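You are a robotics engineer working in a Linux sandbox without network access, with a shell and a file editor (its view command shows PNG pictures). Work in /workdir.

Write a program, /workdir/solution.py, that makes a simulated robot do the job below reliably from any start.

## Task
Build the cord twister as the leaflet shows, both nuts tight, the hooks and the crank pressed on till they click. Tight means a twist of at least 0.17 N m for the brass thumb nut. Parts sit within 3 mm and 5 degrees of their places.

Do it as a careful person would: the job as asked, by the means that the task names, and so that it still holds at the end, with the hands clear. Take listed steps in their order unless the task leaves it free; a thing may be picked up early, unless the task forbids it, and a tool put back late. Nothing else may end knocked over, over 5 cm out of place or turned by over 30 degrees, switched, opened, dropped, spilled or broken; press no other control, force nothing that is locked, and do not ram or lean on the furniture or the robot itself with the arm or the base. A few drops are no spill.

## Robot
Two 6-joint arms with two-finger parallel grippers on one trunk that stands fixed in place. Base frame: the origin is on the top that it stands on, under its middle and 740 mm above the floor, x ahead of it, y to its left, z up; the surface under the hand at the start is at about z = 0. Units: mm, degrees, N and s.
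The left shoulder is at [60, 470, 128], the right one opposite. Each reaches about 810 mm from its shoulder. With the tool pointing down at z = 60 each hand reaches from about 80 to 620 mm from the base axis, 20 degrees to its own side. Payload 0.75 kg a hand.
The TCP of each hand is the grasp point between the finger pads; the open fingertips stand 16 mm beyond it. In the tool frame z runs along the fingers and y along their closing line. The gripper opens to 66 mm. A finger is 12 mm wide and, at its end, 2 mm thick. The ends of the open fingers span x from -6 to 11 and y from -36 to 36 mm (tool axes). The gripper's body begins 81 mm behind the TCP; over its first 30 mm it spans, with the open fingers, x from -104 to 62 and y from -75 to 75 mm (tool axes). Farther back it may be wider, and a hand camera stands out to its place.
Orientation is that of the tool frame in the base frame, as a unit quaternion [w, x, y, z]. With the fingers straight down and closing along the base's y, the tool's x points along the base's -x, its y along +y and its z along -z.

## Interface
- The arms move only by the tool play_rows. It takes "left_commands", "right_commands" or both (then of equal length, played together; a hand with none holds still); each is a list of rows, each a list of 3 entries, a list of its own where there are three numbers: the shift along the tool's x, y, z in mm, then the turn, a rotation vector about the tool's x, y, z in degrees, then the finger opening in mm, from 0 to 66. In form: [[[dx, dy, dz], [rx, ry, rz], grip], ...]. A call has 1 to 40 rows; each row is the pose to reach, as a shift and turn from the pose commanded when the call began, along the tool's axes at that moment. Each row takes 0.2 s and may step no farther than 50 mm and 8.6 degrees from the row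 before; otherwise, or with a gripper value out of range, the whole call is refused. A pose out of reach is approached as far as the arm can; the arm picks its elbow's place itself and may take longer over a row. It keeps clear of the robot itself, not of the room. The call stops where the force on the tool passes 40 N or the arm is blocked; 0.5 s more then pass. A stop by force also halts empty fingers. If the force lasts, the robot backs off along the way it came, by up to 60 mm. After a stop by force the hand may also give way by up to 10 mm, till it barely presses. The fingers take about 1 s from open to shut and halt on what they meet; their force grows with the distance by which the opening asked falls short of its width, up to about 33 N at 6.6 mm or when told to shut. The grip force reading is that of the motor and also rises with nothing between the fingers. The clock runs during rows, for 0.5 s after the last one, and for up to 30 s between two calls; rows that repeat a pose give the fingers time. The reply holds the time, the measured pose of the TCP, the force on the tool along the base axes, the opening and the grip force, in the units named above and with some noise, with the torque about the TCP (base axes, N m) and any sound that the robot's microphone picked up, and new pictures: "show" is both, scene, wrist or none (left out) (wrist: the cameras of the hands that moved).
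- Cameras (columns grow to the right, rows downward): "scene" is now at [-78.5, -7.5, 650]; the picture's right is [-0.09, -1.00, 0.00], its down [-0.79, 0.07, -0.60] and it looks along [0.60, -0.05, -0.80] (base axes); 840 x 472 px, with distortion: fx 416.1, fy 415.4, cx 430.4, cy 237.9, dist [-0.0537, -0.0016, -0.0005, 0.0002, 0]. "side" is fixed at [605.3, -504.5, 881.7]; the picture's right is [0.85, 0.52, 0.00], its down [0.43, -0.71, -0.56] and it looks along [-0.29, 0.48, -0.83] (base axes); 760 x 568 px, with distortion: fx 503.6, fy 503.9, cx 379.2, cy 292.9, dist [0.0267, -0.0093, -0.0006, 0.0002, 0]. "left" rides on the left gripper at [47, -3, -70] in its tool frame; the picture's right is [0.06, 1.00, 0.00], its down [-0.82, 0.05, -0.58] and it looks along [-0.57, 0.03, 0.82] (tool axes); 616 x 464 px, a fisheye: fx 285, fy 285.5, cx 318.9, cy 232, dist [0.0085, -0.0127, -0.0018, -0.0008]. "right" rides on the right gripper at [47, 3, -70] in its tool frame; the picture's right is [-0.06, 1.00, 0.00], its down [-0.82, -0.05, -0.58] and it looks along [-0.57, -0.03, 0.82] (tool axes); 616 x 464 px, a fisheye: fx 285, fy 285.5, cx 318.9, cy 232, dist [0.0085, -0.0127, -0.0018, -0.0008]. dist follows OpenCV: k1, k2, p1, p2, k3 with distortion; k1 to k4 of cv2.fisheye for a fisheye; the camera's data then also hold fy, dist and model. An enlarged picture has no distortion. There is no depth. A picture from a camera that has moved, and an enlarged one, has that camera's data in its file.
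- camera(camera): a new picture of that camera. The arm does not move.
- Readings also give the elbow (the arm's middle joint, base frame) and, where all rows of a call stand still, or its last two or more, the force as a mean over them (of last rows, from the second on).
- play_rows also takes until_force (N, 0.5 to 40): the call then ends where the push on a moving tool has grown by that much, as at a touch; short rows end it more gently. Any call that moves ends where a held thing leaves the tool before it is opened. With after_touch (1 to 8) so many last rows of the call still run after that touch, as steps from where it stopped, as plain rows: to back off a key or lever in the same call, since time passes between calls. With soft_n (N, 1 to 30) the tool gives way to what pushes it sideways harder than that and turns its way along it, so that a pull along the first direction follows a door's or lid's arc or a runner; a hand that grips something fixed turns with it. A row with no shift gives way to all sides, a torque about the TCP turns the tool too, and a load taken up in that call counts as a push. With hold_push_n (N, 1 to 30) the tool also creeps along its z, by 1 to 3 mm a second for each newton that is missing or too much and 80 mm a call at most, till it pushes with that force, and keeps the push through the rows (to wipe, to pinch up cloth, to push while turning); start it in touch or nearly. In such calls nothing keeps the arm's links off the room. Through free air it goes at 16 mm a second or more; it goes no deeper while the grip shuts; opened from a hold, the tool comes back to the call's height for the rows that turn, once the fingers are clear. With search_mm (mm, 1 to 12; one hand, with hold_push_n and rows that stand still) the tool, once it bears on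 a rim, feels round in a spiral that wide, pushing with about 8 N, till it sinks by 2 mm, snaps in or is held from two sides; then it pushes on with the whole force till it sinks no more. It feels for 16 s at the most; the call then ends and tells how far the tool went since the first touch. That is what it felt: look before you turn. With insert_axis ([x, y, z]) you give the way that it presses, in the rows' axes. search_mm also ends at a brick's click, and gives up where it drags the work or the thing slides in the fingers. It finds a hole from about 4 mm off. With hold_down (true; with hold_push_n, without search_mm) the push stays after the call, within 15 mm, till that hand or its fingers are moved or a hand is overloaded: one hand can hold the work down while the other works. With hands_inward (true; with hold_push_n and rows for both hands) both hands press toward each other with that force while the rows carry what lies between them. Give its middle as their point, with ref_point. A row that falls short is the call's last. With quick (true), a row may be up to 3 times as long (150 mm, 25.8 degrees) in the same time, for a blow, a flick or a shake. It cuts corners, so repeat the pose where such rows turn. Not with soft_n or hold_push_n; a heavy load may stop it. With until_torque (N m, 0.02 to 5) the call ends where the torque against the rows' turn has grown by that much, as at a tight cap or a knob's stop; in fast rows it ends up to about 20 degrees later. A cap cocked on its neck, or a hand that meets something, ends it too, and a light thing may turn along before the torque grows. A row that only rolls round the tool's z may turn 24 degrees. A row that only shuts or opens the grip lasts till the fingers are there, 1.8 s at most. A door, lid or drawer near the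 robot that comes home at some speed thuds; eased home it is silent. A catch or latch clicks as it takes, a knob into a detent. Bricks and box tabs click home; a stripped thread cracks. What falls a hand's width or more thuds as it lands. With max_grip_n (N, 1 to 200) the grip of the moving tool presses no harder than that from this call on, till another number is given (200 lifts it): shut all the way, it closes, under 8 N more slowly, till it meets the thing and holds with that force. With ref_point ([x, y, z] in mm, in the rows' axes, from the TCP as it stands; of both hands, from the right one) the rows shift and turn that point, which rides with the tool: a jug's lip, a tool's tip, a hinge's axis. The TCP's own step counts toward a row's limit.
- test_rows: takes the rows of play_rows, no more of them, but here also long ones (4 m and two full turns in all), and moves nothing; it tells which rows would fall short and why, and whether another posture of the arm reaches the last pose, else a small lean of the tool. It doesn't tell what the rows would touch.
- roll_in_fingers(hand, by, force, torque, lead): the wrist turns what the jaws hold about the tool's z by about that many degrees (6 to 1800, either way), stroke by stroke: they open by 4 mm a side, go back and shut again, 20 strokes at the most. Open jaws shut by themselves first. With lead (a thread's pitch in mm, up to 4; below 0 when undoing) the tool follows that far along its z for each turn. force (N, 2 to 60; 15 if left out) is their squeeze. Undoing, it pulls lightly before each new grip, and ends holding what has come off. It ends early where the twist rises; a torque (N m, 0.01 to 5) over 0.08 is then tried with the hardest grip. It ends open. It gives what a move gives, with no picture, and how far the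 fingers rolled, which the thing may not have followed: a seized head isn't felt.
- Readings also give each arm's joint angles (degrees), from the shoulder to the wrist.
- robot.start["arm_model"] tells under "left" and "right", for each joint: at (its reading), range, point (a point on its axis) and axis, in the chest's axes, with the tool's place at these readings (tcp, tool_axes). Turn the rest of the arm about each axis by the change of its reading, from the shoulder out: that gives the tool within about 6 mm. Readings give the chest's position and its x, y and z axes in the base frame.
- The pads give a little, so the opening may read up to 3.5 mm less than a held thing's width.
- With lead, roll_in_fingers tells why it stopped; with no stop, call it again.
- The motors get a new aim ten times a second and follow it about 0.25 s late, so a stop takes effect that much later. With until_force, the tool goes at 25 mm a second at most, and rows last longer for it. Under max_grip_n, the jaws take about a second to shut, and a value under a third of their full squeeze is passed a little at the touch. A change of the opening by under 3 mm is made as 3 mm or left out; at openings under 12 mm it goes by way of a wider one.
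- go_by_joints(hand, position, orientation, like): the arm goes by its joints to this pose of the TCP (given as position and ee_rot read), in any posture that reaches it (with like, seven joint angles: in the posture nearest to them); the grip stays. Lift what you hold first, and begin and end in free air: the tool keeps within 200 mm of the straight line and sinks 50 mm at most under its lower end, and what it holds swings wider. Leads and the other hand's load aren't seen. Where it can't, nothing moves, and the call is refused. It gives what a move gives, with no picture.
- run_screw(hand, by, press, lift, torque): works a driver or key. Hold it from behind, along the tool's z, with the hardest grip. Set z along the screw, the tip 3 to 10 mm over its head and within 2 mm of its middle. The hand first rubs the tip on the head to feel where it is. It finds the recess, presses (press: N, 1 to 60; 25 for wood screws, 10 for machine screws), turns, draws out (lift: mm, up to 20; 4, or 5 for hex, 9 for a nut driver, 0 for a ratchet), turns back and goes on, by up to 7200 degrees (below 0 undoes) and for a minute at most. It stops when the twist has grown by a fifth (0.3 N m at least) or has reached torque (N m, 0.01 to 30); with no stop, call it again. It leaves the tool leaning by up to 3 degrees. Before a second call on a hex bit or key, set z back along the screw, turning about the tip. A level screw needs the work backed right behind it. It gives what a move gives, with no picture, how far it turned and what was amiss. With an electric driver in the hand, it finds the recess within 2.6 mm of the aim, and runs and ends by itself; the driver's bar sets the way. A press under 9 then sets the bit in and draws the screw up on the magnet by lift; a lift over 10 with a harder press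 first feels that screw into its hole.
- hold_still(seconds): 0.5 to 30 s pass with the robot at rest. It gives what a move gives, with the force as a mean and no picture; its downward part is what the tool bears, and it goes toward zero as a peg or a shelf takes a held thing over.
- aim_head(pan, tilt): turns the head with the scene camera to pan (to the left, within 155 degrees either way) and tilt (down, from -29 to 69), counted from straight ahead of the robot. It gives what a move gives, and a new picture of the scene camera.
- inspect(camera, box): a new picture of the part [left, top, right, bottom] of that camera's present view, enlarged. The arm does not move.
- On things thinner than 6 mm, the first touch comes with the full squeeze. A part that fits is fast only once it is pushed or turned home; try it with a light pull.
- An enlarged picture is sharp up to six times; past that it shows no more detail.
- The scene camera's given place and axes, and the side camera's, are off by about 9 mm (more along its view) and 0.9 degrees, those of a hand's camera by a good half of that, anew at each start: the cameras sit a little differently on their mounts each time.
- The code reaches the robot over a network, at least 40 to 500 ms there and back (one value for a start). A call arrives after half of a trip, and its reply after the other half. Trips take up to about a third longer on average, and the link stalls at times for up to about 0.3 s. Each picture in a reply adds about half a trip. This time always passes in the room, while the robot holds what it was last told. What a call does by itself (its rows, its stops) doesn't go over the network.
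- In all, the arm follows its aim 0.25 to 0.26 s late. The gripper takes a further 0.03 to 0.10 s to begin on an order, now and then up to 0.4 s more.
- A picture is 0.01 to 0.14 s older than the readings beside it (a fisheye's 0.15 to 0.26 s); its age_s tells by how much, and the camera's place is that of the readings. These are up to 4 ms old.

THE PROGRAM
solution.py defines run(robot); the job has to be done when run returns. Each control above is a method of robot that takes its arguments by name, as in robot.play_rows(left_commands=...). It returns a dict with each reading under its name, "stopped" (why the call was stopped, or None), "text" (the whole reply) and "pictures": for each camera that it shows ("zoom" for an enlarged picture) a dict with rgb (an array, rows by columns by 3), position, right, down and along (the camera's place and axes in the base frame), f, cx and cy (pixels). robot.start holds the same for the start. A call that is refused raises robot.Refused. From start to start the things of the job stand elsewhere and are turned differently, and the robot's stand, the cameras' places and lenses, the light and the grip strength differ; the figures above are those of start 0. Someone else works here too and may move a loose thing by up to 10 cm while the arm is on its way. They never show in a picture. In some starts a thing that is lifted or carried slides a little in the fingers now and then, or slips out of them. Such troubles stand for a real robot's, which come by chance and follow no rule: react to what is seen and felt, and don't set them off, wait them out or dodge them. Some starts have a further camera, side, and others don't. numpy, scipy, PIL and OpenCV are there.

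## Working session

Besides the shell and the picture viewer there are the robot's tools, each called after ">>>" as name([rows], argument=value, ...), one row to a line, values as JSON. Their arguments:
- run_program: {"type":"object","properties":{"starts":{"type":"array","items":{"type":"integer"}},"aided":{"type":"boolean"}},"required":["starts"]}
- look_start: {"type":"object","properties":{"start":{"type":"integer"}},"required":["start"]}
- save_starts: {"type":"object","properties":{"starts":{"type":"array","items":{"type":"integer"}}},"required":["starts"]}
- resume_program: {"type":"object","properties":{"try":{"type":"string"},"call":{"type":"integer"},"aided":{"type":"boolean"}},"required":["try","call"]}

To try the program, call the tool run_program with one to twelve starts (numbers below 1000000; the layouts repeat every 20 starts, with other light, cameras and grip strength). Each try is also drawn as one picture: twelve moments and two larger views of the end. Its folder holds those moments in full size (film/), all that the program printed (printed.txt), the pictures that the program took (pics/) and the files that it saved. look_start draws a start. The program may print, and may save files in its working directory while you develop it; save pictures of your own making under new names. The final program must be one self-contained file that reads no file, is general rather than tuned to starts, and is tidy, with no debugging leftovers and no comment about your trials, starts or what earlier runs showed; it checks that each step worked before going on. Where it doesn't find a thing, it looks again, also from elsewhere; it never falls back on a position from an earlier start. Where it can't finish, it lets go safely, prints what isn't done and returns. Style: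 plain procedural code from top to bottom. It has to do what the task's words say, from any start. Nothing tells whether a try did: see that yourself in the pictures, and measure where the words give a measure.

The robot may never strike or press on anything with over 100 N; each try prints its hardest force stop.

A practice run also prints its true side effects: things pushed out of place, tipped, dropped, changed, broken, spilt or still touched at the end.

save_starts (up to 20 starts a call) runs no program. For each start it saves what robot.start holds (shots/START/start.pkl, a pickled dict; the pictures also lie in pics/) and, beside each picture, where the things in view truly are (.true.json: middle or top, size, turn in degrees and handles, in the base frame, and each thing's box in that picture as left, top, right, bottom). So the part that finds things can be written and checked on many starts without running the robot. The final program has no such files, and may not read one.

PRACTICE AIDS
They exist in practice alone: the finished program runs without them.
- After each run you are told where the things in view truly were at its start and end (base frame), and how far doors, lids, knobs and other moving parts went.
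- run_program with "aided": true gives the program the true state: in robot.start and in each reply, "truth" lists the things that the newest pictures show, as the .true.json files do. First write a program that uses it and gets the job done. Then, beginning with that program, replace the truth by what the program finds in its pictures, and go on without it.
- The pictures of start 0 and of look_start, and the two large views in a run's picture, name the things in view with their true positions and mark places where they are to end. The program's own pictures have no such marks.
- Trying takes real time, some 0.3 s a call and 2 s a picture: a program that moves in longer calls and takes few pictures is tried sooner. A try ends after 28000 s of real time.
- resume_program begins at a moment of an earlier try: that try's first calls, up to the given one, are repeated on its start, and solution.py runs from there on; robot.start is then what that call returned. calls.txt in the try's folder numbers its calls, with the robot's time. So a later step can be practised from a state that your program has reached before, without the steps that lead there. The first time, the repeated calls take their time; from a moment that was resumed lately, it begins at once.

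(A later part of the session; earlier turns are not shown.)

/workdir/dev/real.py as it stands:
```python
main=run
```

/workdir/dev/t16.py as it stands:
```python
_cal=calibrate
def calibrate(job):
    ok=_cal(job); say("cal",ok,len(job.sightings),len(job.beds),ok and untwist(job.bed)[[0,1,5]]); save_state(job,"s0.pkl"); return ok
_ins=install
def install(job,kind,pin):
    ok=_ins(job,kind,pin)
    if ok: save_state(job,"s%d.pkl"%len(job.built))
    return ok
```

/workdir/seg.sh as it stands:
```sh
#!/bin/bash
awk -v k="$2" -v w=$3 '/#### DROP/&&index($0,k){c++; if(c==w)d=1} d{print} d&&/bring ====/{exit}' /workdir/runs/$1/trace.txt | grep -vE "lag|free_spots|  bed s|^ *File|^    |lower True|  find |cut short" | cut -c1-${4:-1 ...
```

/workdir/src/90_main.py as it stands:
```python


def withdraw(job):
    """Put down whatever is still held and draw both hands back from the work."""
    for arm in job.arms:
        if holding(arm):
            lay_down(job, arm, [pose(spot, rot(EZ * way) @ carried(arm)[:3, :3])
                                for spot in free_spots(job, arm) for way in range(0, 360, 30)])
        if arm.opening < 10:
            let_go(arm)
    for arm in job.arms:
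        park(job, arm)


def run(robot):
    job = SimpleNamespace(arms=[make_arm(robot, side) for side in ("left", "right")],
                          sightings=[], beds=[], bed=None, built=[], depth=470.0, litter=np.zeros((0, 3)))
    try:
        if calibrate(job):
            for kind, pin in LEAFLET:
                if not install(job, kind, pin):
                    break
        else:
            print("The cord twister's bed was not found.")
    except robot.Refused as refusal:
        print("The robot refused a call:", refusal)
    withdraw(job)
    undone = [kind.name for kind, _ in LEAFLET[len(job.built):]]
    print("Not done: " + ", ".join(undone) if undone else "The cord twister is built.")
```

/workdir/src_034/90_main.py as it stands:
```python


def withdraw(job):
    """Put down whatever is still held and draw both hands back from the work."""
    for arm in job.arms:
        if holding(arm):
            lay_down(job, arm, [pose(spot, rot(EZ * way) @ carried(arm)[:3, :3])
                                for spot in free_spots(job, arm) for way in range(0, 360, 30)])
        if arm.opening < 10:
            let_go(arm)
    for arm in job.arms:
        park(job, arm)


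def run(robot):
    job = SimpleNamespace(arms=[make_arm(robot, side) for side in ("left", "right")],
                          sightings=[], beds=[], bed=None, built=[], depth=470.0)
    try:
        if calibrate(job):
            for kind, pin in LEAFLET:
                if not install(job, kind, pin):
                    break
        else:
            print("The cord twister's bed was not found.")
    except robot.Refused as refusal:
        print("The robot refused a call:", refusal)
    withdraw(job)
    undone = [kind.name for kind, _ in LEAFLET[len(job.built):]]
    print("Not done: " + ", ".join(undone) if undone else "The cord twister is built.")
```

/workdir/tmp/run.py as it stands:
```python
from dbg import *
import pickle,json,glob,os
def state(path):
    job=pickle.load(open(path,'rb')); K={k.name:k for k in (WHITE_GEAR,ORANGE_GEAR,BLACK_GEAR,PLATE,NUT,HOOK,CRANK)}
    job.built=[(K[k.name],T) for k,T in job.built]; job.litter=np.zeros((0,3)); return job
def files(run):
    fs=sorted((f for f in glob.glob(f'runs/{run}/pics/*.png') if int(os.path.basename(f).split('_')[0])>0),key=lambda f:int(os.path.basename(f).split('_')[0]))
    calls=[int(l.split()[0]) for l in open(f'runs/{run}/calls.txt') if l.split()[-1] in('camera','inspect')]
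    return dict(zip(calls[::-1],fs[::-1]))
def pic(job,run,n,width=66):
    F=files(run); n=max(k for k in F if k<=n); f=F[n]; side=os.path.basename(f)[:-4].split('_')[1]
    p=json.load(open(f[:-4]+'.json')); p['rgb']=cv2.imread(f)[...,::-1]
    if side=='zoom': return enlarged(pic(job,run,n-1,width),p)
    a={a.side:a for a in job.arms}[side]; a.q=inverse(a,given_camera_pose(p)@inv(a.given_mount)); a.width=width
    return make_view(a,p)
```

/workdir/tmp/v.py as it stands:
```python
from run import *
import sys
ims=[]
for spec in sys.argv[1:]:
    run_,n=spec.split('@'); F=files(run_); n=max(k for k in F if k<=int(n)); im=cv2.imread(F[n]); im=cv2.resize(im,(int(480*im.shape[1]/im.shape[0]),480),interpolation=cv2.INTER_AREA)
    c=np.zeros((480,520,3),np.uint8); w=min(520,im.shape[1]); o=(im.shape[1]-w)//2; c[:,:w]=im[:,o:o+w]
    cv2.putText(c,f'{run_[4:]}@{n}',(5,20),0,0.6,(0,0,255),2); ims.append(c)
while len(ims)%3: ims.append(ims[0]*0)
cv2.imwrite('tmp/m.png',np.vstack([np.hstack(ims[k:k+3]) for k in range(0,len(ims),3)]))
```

View /workdir/tmp/m.png

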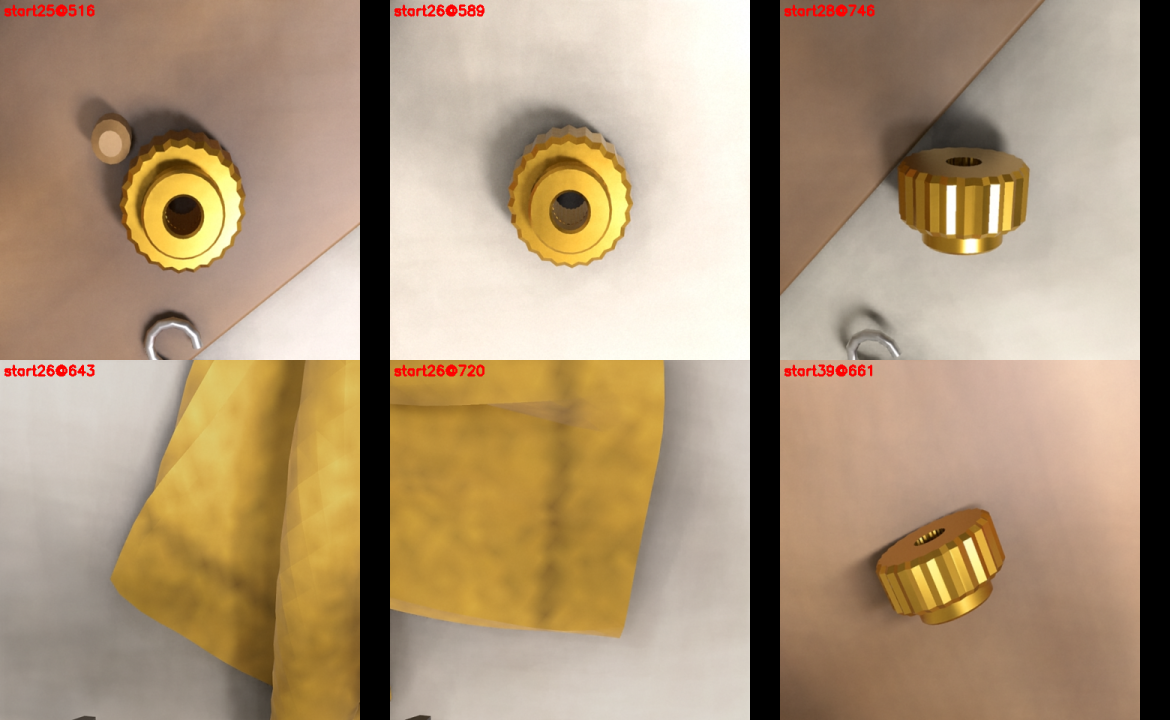

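```bash
cd /workdir && ./seg.sh 035_start38 crank 1 | head -24; echo; ./seg.sh 035_start39 crank 1; echo; ./seg.sh 035_start27 hook 1; ./py tmp/v.py 035_start27@162 035_start27@180 035_start27@181 && python3 -c "
import cv2; im=cv2.imread('/workdir/tmp/m.png'); cv2.imwrite('/workdir/tmp/m.png',cv2.resize(im,None,fx=.75,fy=.75,interpolation=cv2.INTER_AREA))"
```

```text
[1088 5827]   #### DROP crank from [241.  -74.8 129.7] bed-local [ -45.8 -101.   129.7] [([233.0, -79.0, 8.0], 89)]
[1088 5827]  put_on False
[1100 5876]   fit_part crank s0.42 n57 [240.2 -80.7  10.3] t58 h128 | err [-6.3 18.5  1. ] true t89 y-40.0
[1104 5919]   fit_part crank s0.41 n67 [242.7 -10.6  35.7] t71 h104 | err [18.6 90.2 34.2] true t89 y-40.0
[1108 5978]   fit_part crank s0.40 n90 [177.4 -27.4  58.1] t108 h97 | err [-71.8  68.2  42.5] true t89 y-40.0
[1117 6060]   fit_part crank s1.00 n10 [247.3  25.9  26.6] t77 h102 | err [ -3.4 121.2  22.3] true t89 y-40.0
[1121 6122]   fit_part crank s0.32 n20 [337.4  77.   38.6] t80 h-170 | err [ 82.5 166.3  33.5] true t89 y-40.0
[1132 6192]   fit_part crank s0.29 n40 [495.  202.5   2.1] t27 h-28 | err [282.5 275.7   6.1] true t89 y-40.0
[1136 6215]   fit_part crank s0.30 n38 [520.5 208.1  10.4] t81 h-104 | err [269.2 271.1   4.1] true t89 y-40.0
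[1140 6238]   fit_part crank s0.37 n59 [522.9  98.2   9.3] t91 h44 | err [314.  180.9   3. ] true t89 y-40.0
[1144 6263]   fit_part crank s0.39 n49 [548.4 138.2  14.1] t93 h-104 | err [324.3 194.6   3.8] true t89 y-40.0
[1165 6349]   fit_part crank s0.38 n48 [157.9 -28.7  37.1] t78 h102 | err [-66.7  70.6  39.7] true t89 y-40.0
[1172 6399]   fit_part crank s0.39 n56 [ 494.1 -230.4   23. ] t161 h49 | err [ 278.  -142.4   -0.1] true t89 y-40.0
[1180 6448]   fit_part crank s0.45 n69 [293.7  -0.9  43.4] t84 h102 | err [67.4 98.9 46.1] true t89 y-40.0
[1187 6500]   fit_part crank s0.32 n53 [ 542.2 -138.2   21.8] t137 h-145 | err [291.8 -75.5   8.4] true t89 y-40.0
[1198 6554]   fit_part crank s0.49 n72 [244.4 -61.3  13.3] t96 h-174 | err [-9.4 29.2 -0.2] true t89 y-40.0
[1202 6592]   fit_part crank s0.42 n62 [243.  -12.6  37.1] t64 h104 | err [18.7 88.2 35.7] true t89 y-40.0
[1206 6655]   fit_part crank s0.37 n48 [293.2  13.7  55.3] t94 h-81 | err [77.2 75.3 45.5] true t89 y-40.0
[1210 6712]   fit_part crank s0.32 n50 [161.3 -62.   44.3] t88 h102 | err [-62.2  39.2  39. ] true t89 y-40.0
[1219 6800]   fit_part crank s0.38 n40 [351.1  13.3  42.7] t95 h99 | err [101.3 109.5  30.5] true t89 y-40.0
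[1223 6851]   fit_part crank s0.45 n49 [517.   80.8   4.4] t19 h26 | err [302.5 164.2  11.8] true t89 y-40.0
[1227 6877]   fit_part crank s0.40 n53 [584.6  76.   19.8] t143 h170 | err [328.6 158.4   4.3] true t89 y-40.0
[1231 6903]   fit_part crank s0.45 n58 [522.   82.1  18.9] t138 h25 | err [306.2 177.1   4.1] true t89 y-40.0
[1240 6949]   fit_part crank s0.00 n0 [-167.1  233.     2.9] t20 h80 | err [-396.6  331.8    8.8] true t89 y-40.0

[1024 4763]   #### DROP crank from [258.9 -79.5 138.9] bed-local [ 40.6  90.9 138.9] [([204.0, -46.0, 11.0], 122)]
[1024 4763]  put_on False
[1034 4793]   fit_part crank s0.48 n29 [231.2 -45.8  16.2] t133 h-142 | err [ 11.6 -18.1   1.1] true t122 y141.0
[1038 4819]   fit_part crank s0.70 n101 [232.5 -44.6  16.8] t119 h-138 | err [ 5.  -1.7  0.1] true t122 y141.0
[1042 4838]   fit_part crank s0.67 n100 [232.7 -44.5  16.5] t120 h-140 | err [ 5.  -1.5  0. ] true t122 y141.0
[1045 4857]  plan_way 27.8 right yaw220 pitch-0 q[73. 27. 93.  1. 61. 33.] RELAY to [ 194.1 -155.6   -0.3] t90 h120
[1056 4903]   reach_round s0.78 n107 moved [-0.1  0.  -0.6] grip-in-hand [-0.  -0.  -1.7] F[ 0.7  0.2 -3.2]
[1058 4913]  pick True w13.4
[1061 4933]  press 2 [ 195.2 -152.5   16.9] t89 h120 F[1.8 0.3 3.6] 
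[1068 4954]  fit_part crank s0.79 n113 [ 194.3 -151.1    6.5] t89 h110 | err [ 4.6 -1.5 -1.4] true t89 y20.0
[1068 4954]  plan_way 14.8 left yaw110 pitch38 q[ 77.  35.  88. -14.  22. -17.]
[1075 4982]   reach_round s0.00 n0 moved None grip-in-hand None F[ 0.  -2.2  3.7]
[1075 4982]  pick False w28.6
[1085 5020]   fit_part crank s0.81 n115 [ 148.5 -111.8    6.7] t89 h118 | err [ 4.3 -0.6 -1.3] true t89 y29.0
[1088 5044]  plan_way HOLD19 26.1 right yaw28 pitch-30 q[ 92.  12. 127. -47.  38. -78.] RELAY to [ 155.4 -294.3   11.2] t90 h-22
[1098 5089]        >> play_rows stopped in row 2 (right hand): the force on the tool passed its limit at 40 N (the readings are from after the stop); 
[1099 5090]    lower False off 18.9
[1099 5090]   reach_round s0.94 n169 moved [-0.1 -1.7  1.3] grip-in-hand [-12.    7.4   9.4] F[-0.6  1.1  0.9]
[1102 5097]  pick False w10.9
[1111 5135]   fit_part crank s0.92 n127 [ 147.1 -109.3    7.5] t85 h115 | err [ 5.1 -1.2 -0.3] true t89 y26.0
[1114 5160]  plan_way 23.6 left yaw116 pitch10 q[ 80.  39.  72.  -4.  61. -17.] RELAY to [ 195.3 -144.8   11.7] t90 h96
[1125 5198]   reach_round s0.90 n113 moved [-0.1 -0.4  0.4] grip-in-hand [-0.6  0.4 -2.3] F[-0.2  3.2 -1.8]
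[1127 5203]  pick True w13.4
[1129 5214]  press 2 [ 193.2 -146.    20.7] t91 h95 F[ 1.9 -2.8  4.1] 
[1135 5228]  fit_part crank s0.20 n28 [ 207.5 -144.5   17.8] t61 h90 | err [ 28.4 -11.   19.6] true t89 y3.0
[1139 5237]  fit_part crank s0.18 n25 [ 196.5 -140.5   11.3] t60 h93 | err [16.1 -4.7 10.3] true t89 y3.0
[1143 5250]  fit_part crank s0.50 n67 [ 186.2 -139.    10.7] t84 h94 | err [ 5.5 -1.9  1.7] true t89 y3.0
[1153 5287]   fit_part crank s0.81 n118 [ 184.8 -138.1    7.9] t87 h93 | err [ 4.8 -1.4 -0.1] true t89 y3.0
[1153 5288]  plan_way 22.2 left yaw93 pitch38 q[72. 35. 89. 25. 24. 37.]
[1165 5344]   reach_round s0.82 n112 moved [ 0.  -0.3  1.1] grip-in-hand [ 0.1  0.  -2.3] F[ 1.9 -6.8 -2.6]
[1167 5349]  pick True w13.4
[1172 5368]   load s1.00 n42 [-0.1  0.1 -2.6] turn [0.3 0.7 0. ] [271.7  10.   93.4] t2 h105 | err [ 5.2 -1.9  0.1] true t1 y105.0
[1176 5385]   load s1.00 n43 [-0.   0.1 -2.6] turn [ 0.3 -0.1 -0. ] [272.9  10.3  67. ] t2 h105 | err [ 4.8 -2.7  0.5] true t2 y105.0
[1180 5406]   press 5 [271.1  11.2  41.4] t1 h105 F[ 2.9  0.4 10.3] 
[1180 5406]  put_on True
[1186 5427]  fit_part crank s0.95 n104 [271.1  11.5  41.3] t1 h104 | err [ 5.7 -1.6  0. ] true t0 y104.0
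[1186 5427] bring ==== crank [53.2  0.9 41.3] t1 h-61

[1147 4093]   #### DROP hook from [ 238.4 -115.8  119.4] bed-local [-30.2 -96.5 119.4] [([198.0, -99.0, 8.0], 90), ([241.0, 7.0, 61.0], 0)]
[1147 4093]  put_on False
[1156 4120]   fit_part hook s0.78 n109 [204.  -94.5   6.8] t82 h109 | err [-0.2 22.6  1.4] true t90 y-164.0
[1163 4235]  plan_way 30.2 right yaw109 pitch-20 q[ 62.  14. 117.  22.  40. 117.] RELAY to [ 196.2 -132.6   11. ] t90 h-71
[1174 4308]        >> play_rows stopped in row 4 (right hand): the force on the tool passed its limit at 40 N (the readings are from after the stop); 
[1175 4314]    lower False off 11.3
[1175 4314]   reach_round s0.54 n93 moved [ 0.2 -0.9 -1.5] grip-in-hand [-7.3 -2.6  6.7] F[-0.5 -2.   3. ]
[1178 4324]  pick False w11.0
[1186 4352]   fit_part hook s0.87 n116 [202.9 -74.4   6.5] t87 h-73 | err [ 5.4  5.1 -0.7] true t90 y-165.0
[1189 4372]  plan_way HOLD10.5 28.5 right yaw-73 pitch-0 q[ 68.  19. 107.  -2.  57. -38.] RELAY to [ 294.6 -350.    11. ] t90 h-93
[1199 4409]   reach_round s0.83 n196 moved [-0.9 -1.   1.5] grip-in-hand [ 0.4  0.2 -3.7] F[ 0.1 -0.7 -1.3]
[1202 4417]  pick False w14.1
[1210 4446]   fit_part hook s0.82 n113 [206.1 -93.6   7.3] t82 h109 | err [ 0.  22.5  1.9] true t90 y16.0
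[1217 4561]  plan_way 46.9 right yaw-73 pitch9 q[ 77.  13. 121. -33.  32.  -5.] RELAY to [ 191.8 -152.7   11. ] t90 h47
[1228 4613]    lower False off 3.9
[1228 4613]   reach_round s0.71 n100 moved [-0.3  0.7  1.5] grip-in-hand [0.6 2.1 2.2] F[ 1.4  2.5 -3.3]
[1230 4620]  pick True w14.7
[1232 4636]  press 2 [ 191.7 -150.1   28.1] t90 h47 F[0.1 0.3 3.1] 
[1238 4655]  fit_part hook s0.01 n1 [ 192.8 -150.6   22.1] t75 h51 | err [-4.4 23.9 19. ] true t90 y147.0
[1242 4668]  fit_part hook s0.00 n0 [ 191.7 -150.1   28.1] t90 h47 | err [-4.1 23.9 20.3] true t90 y147.0
[1246 4686]  fit_part hook s0.18 n25 [ 197.7 -153.3   35. ] t130 h39 | err [ 0.2 16.  14.6] true t90 y147.0
[1253 4711]   fit_part hook s0.80 n140 [ 226.2 -138.9    7.5] t90 h-122 | err [ 7.   4.7 -0.6] true t90 y147.0
[1256 4728]  plan_way 26.0 right yaw238 pitch-0 q[ 63.  13. 115.  -2.  54.   7.] RELAY to [ 292.5 -348.3   11. ] t90 h-102
[1266 4760]   reach_round s0.84 n194 moved [-0.1 -0.4  0.6] grip-in-hand [-0.4 -0.5 -3. ] F[-0.7  0.7 -1.5]
[1268 4766]  pick True w14.9
[1270 4787]  press 2 [ 293.8 -346.3   27.3] t91 h-102 F[1.4 0.5 4.6] 
[1276 4807]  fit_part hook s0.93 n126 [ 293.3 -345.8   13.7] t89 h-102 | err [ 9.2  5.3 -0. ] true t90 y167.0
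[1276 4807]  plan_way 10.5 right yaw258 pitch45 q[  -9.   -0.  151.   64.   53. -140.]
[1286 4843]   reach_round s0.86 n160 moved [-1.  -0.2  0.3] grip-in-hand [ 0.2 -0.1 -2.8] F[-0.5 -0.3 -0.8]
[1288 4850]  pick True w14.7
[1294 4880]   load s0.86 n97 [-0.1  0.2 -2.8] turn [-0.  -0.1 -1.1] [233.7 -41.9  81.4] t1 h-76 | err [ 4.3  3.1 -0.3] true t1 y11.0
[1300 4915]   load s0.83 n93 [-0.1  0.2 -2.8] turn [-1.7  0.   1.8] [230.5 -38.8  61.4] t1 h-79 | err [ 4.2  3.9 -0.3] true t0 y11.0
[1304 4939]   press 5 [230.  -38.7  41.8] t1 h-78 F[-2.  -4.8  9.2] 
[1304 4939]  put_on True
[1310 4959]  fit_part hook s0.87 n142 [229.9 -39.7  42.5] t0 h-86 | err [4.9 3.3 0.8] true t0 y7.0
[1310 4959] bring ==== hook [-60.2 -26.5  42.5] t0 h-69
```

View /workdir/tmp/m.png

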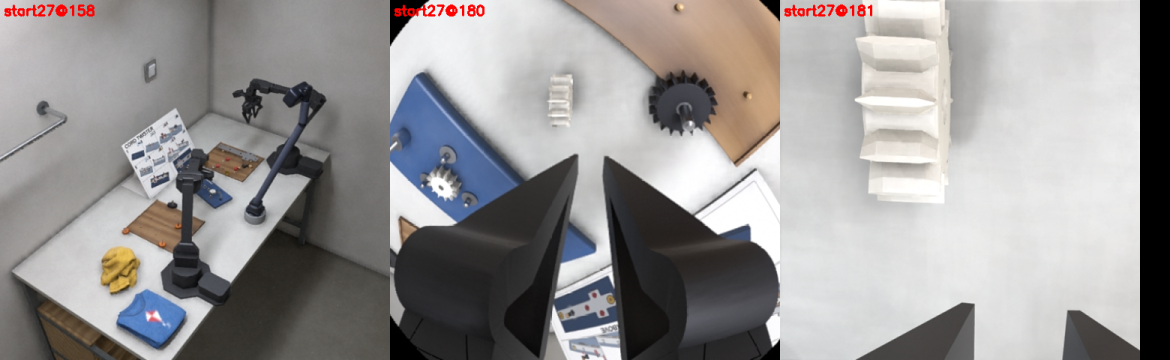

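```bash
cd /workdir && wc -l src/*.py && cat build.sh full.sh
```

```text
    7 src/00_head.py
   82 src/10_geom.py
  140 src/15_shapes.py
  164 src/20_arm.py
   93 src/25_moves.py
  109 src/27_room.py
   36 src/30_cam.py
  184 src/35_track.py
   96 src/37_maps.py
  135 src/40_calib.py
  140 src/45_find.py
  231 src/50_handle.py
  131 src/60_fasten.py
   61 src/70_build.py
   29 src/90_main.py
 1638 total
#!/bin/bash
# build.sh [extra files]: library plus extra files -> solution.py
cd /workdir; cat src/[0-8]*.py > lib.py; cat lib.py "$@" > solution.py
#!/bin/bash
cd /workdir; ./build.sh src/90_main.py dev/real.py dev/log.py dev/trace.py dev/t16.py; python3 -c "import solution"
```

```bash
cd /workdir && cat src/00_head.py src/10_geom.py src/15_shapes.py
```

```text
from types import SimpleNamespace

import cv2
import numpy as np
from scipy.optimize import least_squares
from scipy.spatial.transform import Rotation

# ---------------------------------------------------------------- geometry

EX, EY, EZ = np.eye(3)
inv = np.linalg.inv
norm = np.linalg.norm


def rot(vector):
    """Rotation matrix of a rotation vector in degrees."""
    return cv2.Rodrigues(np.radians(np.asarray(vector, float)))[0]


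def rotvec(R):
    return Rotation.from_matrix(R).as_rotvec(degrees=True)


def pose(p=(0, 0, 0), R=np.eye(3)):
    T = np.eye(4)
    T[:3, :3], T[:3, 3] = R, p
    return T


def twist(x):
    return pose(x[:3], rot(x[3:]))


def untwist(T):
    return np.r_[T[:3, 3], rotvec(T[:3, :3])]


def apply(T, points):
    return np.asarray(points, float) @ T[:3, :3].T + T[:3, 3]


def unit(v):
    return v / np.maximum(norm(v, axis=-1, keepdims=True), 1e-12)


def wrap(angle, period=360.0):
    return (angle + period / 2) % period - period / 2


def heading(v):
    return np.degrees(np.arctan2(v[1], v[0]))


def angle_between(a, b):
    return np.degrees(np.arctan2(norm(np.cross(a, b)), np.dot(a, b)))


def angle_about(axis, a, b):
    return np.degrees(np.arctan2(np.cross(a, b) @ axis, a @ b - (a @ axis) * (b @ axis)))


def turn_onto(a, b):
    """The smallest rotation that takes direction a to direction b."""
    return rot(unit(np.cross(a, b)) * angle_between(a, b))


def orthonormal(columns):
    u, _, v = np.linalg.svd(np.array(columns, float).T)
    return u @ v


def flat_pose(x, y, z=0.0, yaw=0.0):
    return pose((x, y, z), rot(EZ * yaw))


def shifted(T, offset):
    return pose(T[:3, 3] + offset, T[:3, :3])


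def blend(A, B, s):
    turn = rotvec(A[:3, :3].T @ B[:3, :3])
    return pose(A[:3, 3] + s * (B[:3, 3] - A[:3, 3]), A[:3, :3] @ rot(s * turn))


def downward(yaw, pitch=0.0):
    """Hand pointing down, its camera on the side `yaw`; pitch lowers the camera's side."""
    return rot(EZ * yaw) @ rot(EY * pitch) @ np.diag([1.0, -1.0, -1.0])



# ---------------------------------------------------------------- shapes
# A shape is a list of layers: convex pieces, and the colour channel in which they are bright.
# Each layer hides those before it; one without a channel does nothing else. A flat layer faces away from the first.

def ring(radius, z, x=0.0, y=0.0, count=24):
    angles = np.arange(count) * 2 * np.pi / count
    return np.stack([x + radius * np.cos(angles), y + radius * np.sin(angles), np.full(count, z)], 1)


def cylinder(radius, low, high, x=0.0, y=0.0):
    return np.vstack([ring(radius, low, x, y), ring(radius, high, x, y)])


def box(xs, ys, zs):
    return np.array([[x, y, z] for x in xs for y in ys for z in zs], float)


def lathe(profile, x=0.0, y=0.0):
    return np.vstack([ring(radius, z, x, y) for radius, z in profile])


def gear(teeth):
    hub = 1.25 * teeth - 2.9
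    tooth = np.vstack([box((hub - 1, hub + 2.2), (-1.7, 1.7), (2, 10)), box((hub - 1, hub + 5.2), (-0.3, 0.3), (0, 12))])
    return [cylinder(hub, 0, 12)] + [tooth @ rot(EZ * 360 * k / teeth).T for k in range(teeth)]


def knurl(count, profile):
    ridge = np.array([rot(EZ * side * 180 / count) @ [radius * (0.93 if side else 1), 0, z]
                      for radius, z in profile for side in (-1, 0, 1)])
    return [lathe([(0.93 * radius, z) for radius, z in profile])] + [ridge @ rot(EZ * 360 * k / count).T for k in range(count)]


def lattice(xs, ys, zs, spacing=14):
    return box(*(np.linspace(low, high, int((high - low) / spacing) + 2) for low, high in (xs, ys, zs)))


WHITE_PINS = [(-45.0, 0.0), (15.8, 0.0)]
HOOK_PINS = [(-60.2, 26.33), (-60.2, -26.33), (-14.6, 0.0)]
CRANK_PIN = (53.7, 0.0)
PINS = WHITE_PINS + HOOK_PINS + [CRANK_PIN]
POSTS = [(-106.0, 0.0), (114.0, 0.0)]
WASHER_TOP, PIN_TOP, POST_TOP, PLATE_TOP, CLICKED, THREAD_START, STUD_TOP = 18.0, 29.0, 31.5, 37.5, 40.5, 43.5, 52.0

SLAB = np.vstack([box((-129.6, 129.6), (-57.5, 57.5), (1, 14.3)), box((-127, 127), (-55, 55), (17,))])
BED = [([SLAB], "bed"),
       ([ring(9.2, WASHER_TOP, *p) for p in PINS] + [ring(8.1, POST_TOP, *p) for p in POSTS], "steel"),
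       ([cylinder(3.5, 18, PIN_TOP, *p) for p in PINS] + [cylinder(4, POST_TOP, STUD_TOP, *p) for p in POSTS], None)]
BED_COLUMNS = ([(x, 0, 58, 17) for x in range(-80, 81, 40)] + [(*p, 3, PIN_TOP) for p in PINS]
               + [(*p, 8, POST_TOP) for p in POSTS] + [(*p, 3, STUD_TOP) for p in POSTS])

TOOTH_RIDGES = [box((10, 17.1), (-0.35, 0.35), (12,)) @ rot(EZ * 30 * k).T for k in range(12)]
NUT_PROFILE = [(11.2, 4), (12.1, 5), (12.1, 13), (11.2, 14)]
WIRE_PATH = np.array([(0, 0, 20.9), (0, 0, 25), (0, 3.7, 28.7), (0, 4.9, 31.5), (0, 4.7, 34.3), (0, 2.9, 36.7),
                      (0, 0, 37.6), (0, -2.9, 36.7), (0, -4.7, 34.3), (0, -5, 32)])
BEAD = 0.95 * unit(box(*[(-1, 0, 1)] * 3))
WIRE = [np.vstack([a + BEAD, b + BEAD]) for a, b in zip(WIRE_PATH, WIRE_PATH[1:])]
SHAFT = lathe([(4, 12), (4, 32), (2, 34)])
CRANK_ARM = np.vstack([box((5, 36), (-5, 5), (14, 18)), box((5, 35), (-6, 6), (14, 18)), box((5, 35), (-5, 5), (13, 19))])

UPRIGHT = [np.eye(3)]
ASKEW = [rot(rot(EZ * way) @ EX * tilt) @ rot(EZ * way / 7) for tilt in (16, 38) for way in range(tilt, 360, 60)]
LYING = [rot(EZ * way) @ rot(EY * 90) for way in range(0, 360, 30)]
UPSIDE_DOWN = [R @ rot(EX * 180) for R in UPRIGHT + ASKEW]
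TOPPLED = LYING + [R @ rot(EY * 35) for R in LYING]

# A kind of part, in a frame at the bottom of its bore:
#   columns  upright cylinders (x, y, radius, top) that hold it
#   paint    the channel that shows it, as a spot of radius `spot` round the point `middle`
#   rests    the ways in which it may lie, and size how much of the table a close view of it takes in
#   period   the turn after which it looks the same
#   grip     the point that the pads hold, the tips reaching `depth` beyond it
#   lines    the directions in which the fingers may close on it; none if it is round there
#   width    what the fingers read there, and opening how far they open for it
#   entry    the height at which its bore meets its pin, and seat where it ends

WHITE_GEAR = SimpleNamespace(
    name="white gear", shape=[([ring(12.1, 12, count=36)] + TOOTH_RIDGES, "light"), ([ring(3.25, 12)], "dark")],
    columns=[(0, 0, 17.5, 12)],
    paint="white paint", spot=12, middle=(0, 0, 11), rests=UPRIGHT + ASKEW, size=65, period=30,
    grip=(0, 0, 6), depth=2.5, lines=[rot(EZ * way) @ EY for way in range(15, 360, 30)], width=32.2, opening=48,
    entry=PIN_TOP, seat=WASHER_TOP)
ORANGE_GEAR = SimpleNamespace(
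    name="orange gear", shape=[(gear(12), "orange"), ([SHAFT], "any")], columns=[(0, 0, 17.5, 12), (0, 0, 4, 34)],
    paint="orange paint", spot=15, middle=(0, 0, 7), rests=UPRIGHT + ASKEW + TOPPLED, size=65, period=30,
    grip=(0, 0, 20), depth=4.5, lines=[], width=6.4, opening=26, entry=PIN_TOP, seat=WASHER_TOP)
BLACK_GEAR = SimpleNamespace(
    name="black gear", shape=[(gear(18), "dark"), ([SHAFT], "any")], columns=[(0, 0, 25, 12), (0, 0, 4, 34)],
    paint="black paint", spot=22, middle=(0, 0, 7), rests=UPRIGHT + ASKEW + TOPPLED, size=80, period=20,
    grip=(0, 0, 20), depth=4.5, lines=[], width=6.4, opening=26, entry=PIN_TOP, seat=WASHER_TOP)
PLATE = SimpleNamespace(
    name="cover plate",
    shape=[([box((-118, 126), (-18.1, 18.1), (6,)), box((-80.3, -40.1), (-38.3, 38.3), (6,))], "any"),
           ([ring(4.75, 6, *p) for p in HOOK_PINS + [CRANK_PIN, POSTS[0]]] + [ring(3.7, 6, *POSTS[1])], "any")],
    columns=[(x, 0, 18, 6) for x in range(-100, 109, 16)] + [(-60, 20, 20, 6), (-60, -20, 20, 6)],
    paint=None, spot=40, middle=(0, 0, 6), rests=UPRIGHT, size=300, period=360,
    grip=(-3, 0, 3), depth=5, lines=[EY, -EY], width=35.2, opening=54, entry=STUD_TOP, seat=POST_TOP)
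NUT = SimpleNamespace(
    name="thumb nut", shape=[(knurl(24, NUT_PROFILE) + [cylinder(7, 0, 4)], "any"), (knurl(24, NUT_PROFILE[2:3]), "any"),
                             (knurl(24, NUT_PROFILE[3:]), "any"), ([ring(3.25, 14)], "dark"),
                             (knurl(24, NUT_PROFILE[1:2]), "any"), (knurl(24, NUT_PROFILE[:1]), "any"),
                             ([ring(7, 0)], "any"), ([ring(3.25, 0)], "dark")],
    columns=[(0, 0, 12, 14)],
    paint="brass", spot=11, middle=(0, 0, 9), rests=UPRIGHT + ASKEW + LYING + UPSIDE_DOWN, size=55, period=15,
    grip=(0, 0, 9), depth=5, lines=[], width=22.7, opening=38, entry=STUD_TOP, seat=THREAD_START)
HOOK = SimpleNamespace(
    name="hook", shape=[([lathe([(7, 0), (8, 1), (8, 18), (6, 20)])], "red"), ([ring(8, 18)], "any"),
                        ([ring(6, 20)], "any"), (WIRE, "any")],
    columns=[(0, 0, 8, 39)],
    paint="red paint", spot=9, middle=(0, 0, 10), rests=[R @ rot(EZ * roll) for R in LYING + UPRIGHT for roll in (0, 180)],
    size=70, period=360,
    grip=(0, 0, 12), depth=2.5, lines=[], width=14.5, opening=30, entry=STUD_TOP, seat=CLICKED)
CRANK = SimpleNamespace(
    name="crank", shape=[([lathe([(8, 0), (9, 1), (9, 18), (7, 20)]), CRANK_ARM], "dark"),
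                         ([lathe([(5, 19), (7.5, 26), (7.5, 37.5), (6.8, 39.3), (5, 40)], 30)], "any")],
    columns=[(0, 0, 9, 20), (17, 0, 7, 19), (30, 0, 7.5, 40)],
    paint="black paint", spot=10, middle=(1, 0, 11), size=105, period=360,
    rests=[rot(EZ * way) @ rot(turn) for turn, step in ((90 * EX, 10), (-90 * EX, 10), (20 * EY, 20), (215 * EY, 20))
           for way in range(0, 360, step)],
    grip=(30, 0, 32), depth=2.5, lines=[], width=13.6, opening=28, entry=STUD_TOP, seat=CLICKED)

# Other holds (grip, depth, lines, width) by which a part that lies against something can be laid elsewhere.
SPARE_HOLDS = {
    WHITE_GEAR.name: [((0, 0, 7.5), 1, WHITE_GEAR.lines, 32.2)],
    ORANGE_GEAR.name: [((0, 0, 27), 2, [], 6.4), ((0, 0, 6), 2, WHITE_GEAR.lines, 32.2)],
    BLACK_GEAR.name: [((0, 0, 27), 2, [], 6.4), ((0, 0, 6), 2, [rot(EZ * way) @ EY for way in range(0, 360, 20)], 47.5)],
    PLATE.name: [((x, 0, 3), 3, PLATE.lines, 35.2) for x in (-3, 25, -25, 50)],
    NUT.name: [((0, 0, 10), 2, [], 22.7), ((0, 0, 7), 1, [EZ, -EZ], 12.7)],
    HOOK.name: [((0, 0, 19.3), 5, [EZ, -EZ], 38), ((0, 0, 32.5), 4, [EY, -EY], 10.5), ((0, 0, 32.5), 4, [EX, -EX], 1.5)],
    CRANK.name: [((0, 0, 10), 5, [EZ, -EZ], 19), ((0, 0, 5.5), 3, [], 16.6)]}

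FINGER = np.array([[-39, 9.5, -100], [-5, 0, 0], [5, 0, 0], [5, 1.9, 0], [13.5, 21, -42], [17, 24, -53],
                   [17, 45, -58], [8, 90, -70], [-20, 90, -95]])
FINGER_EDGES = np.array([[[4.9, 0, 0], [-4.9, 0, 0]], [[-4.9, 0, 0], [-15.3, 2.9, -30]],
                         [[4.9, 1.9, 0], [8.2, 9.1, -16]]])
FINGER_POINTS = np.array([[x, y, -h] for h in (0, 4, 8, 13, 19, 26, 35, 46, 60, 75)
                          for x in np.linspace(-5 - 0.45 * h, 5 + 0.2 * h, 4) for y in (0.1 * h, 2 + 0.45 * h)])
HAND_BODY = np.vstack([lattice((-30, 20), (-76, 76), (-112, -88)), lattice((38, 58), (-12, 12), (-106, -88)),
                       lattice((-116, -40), (-36, 36), (-150, -104), 20), lattice((-40, 40), (-40, 40), (-250, -130), 45)])
```

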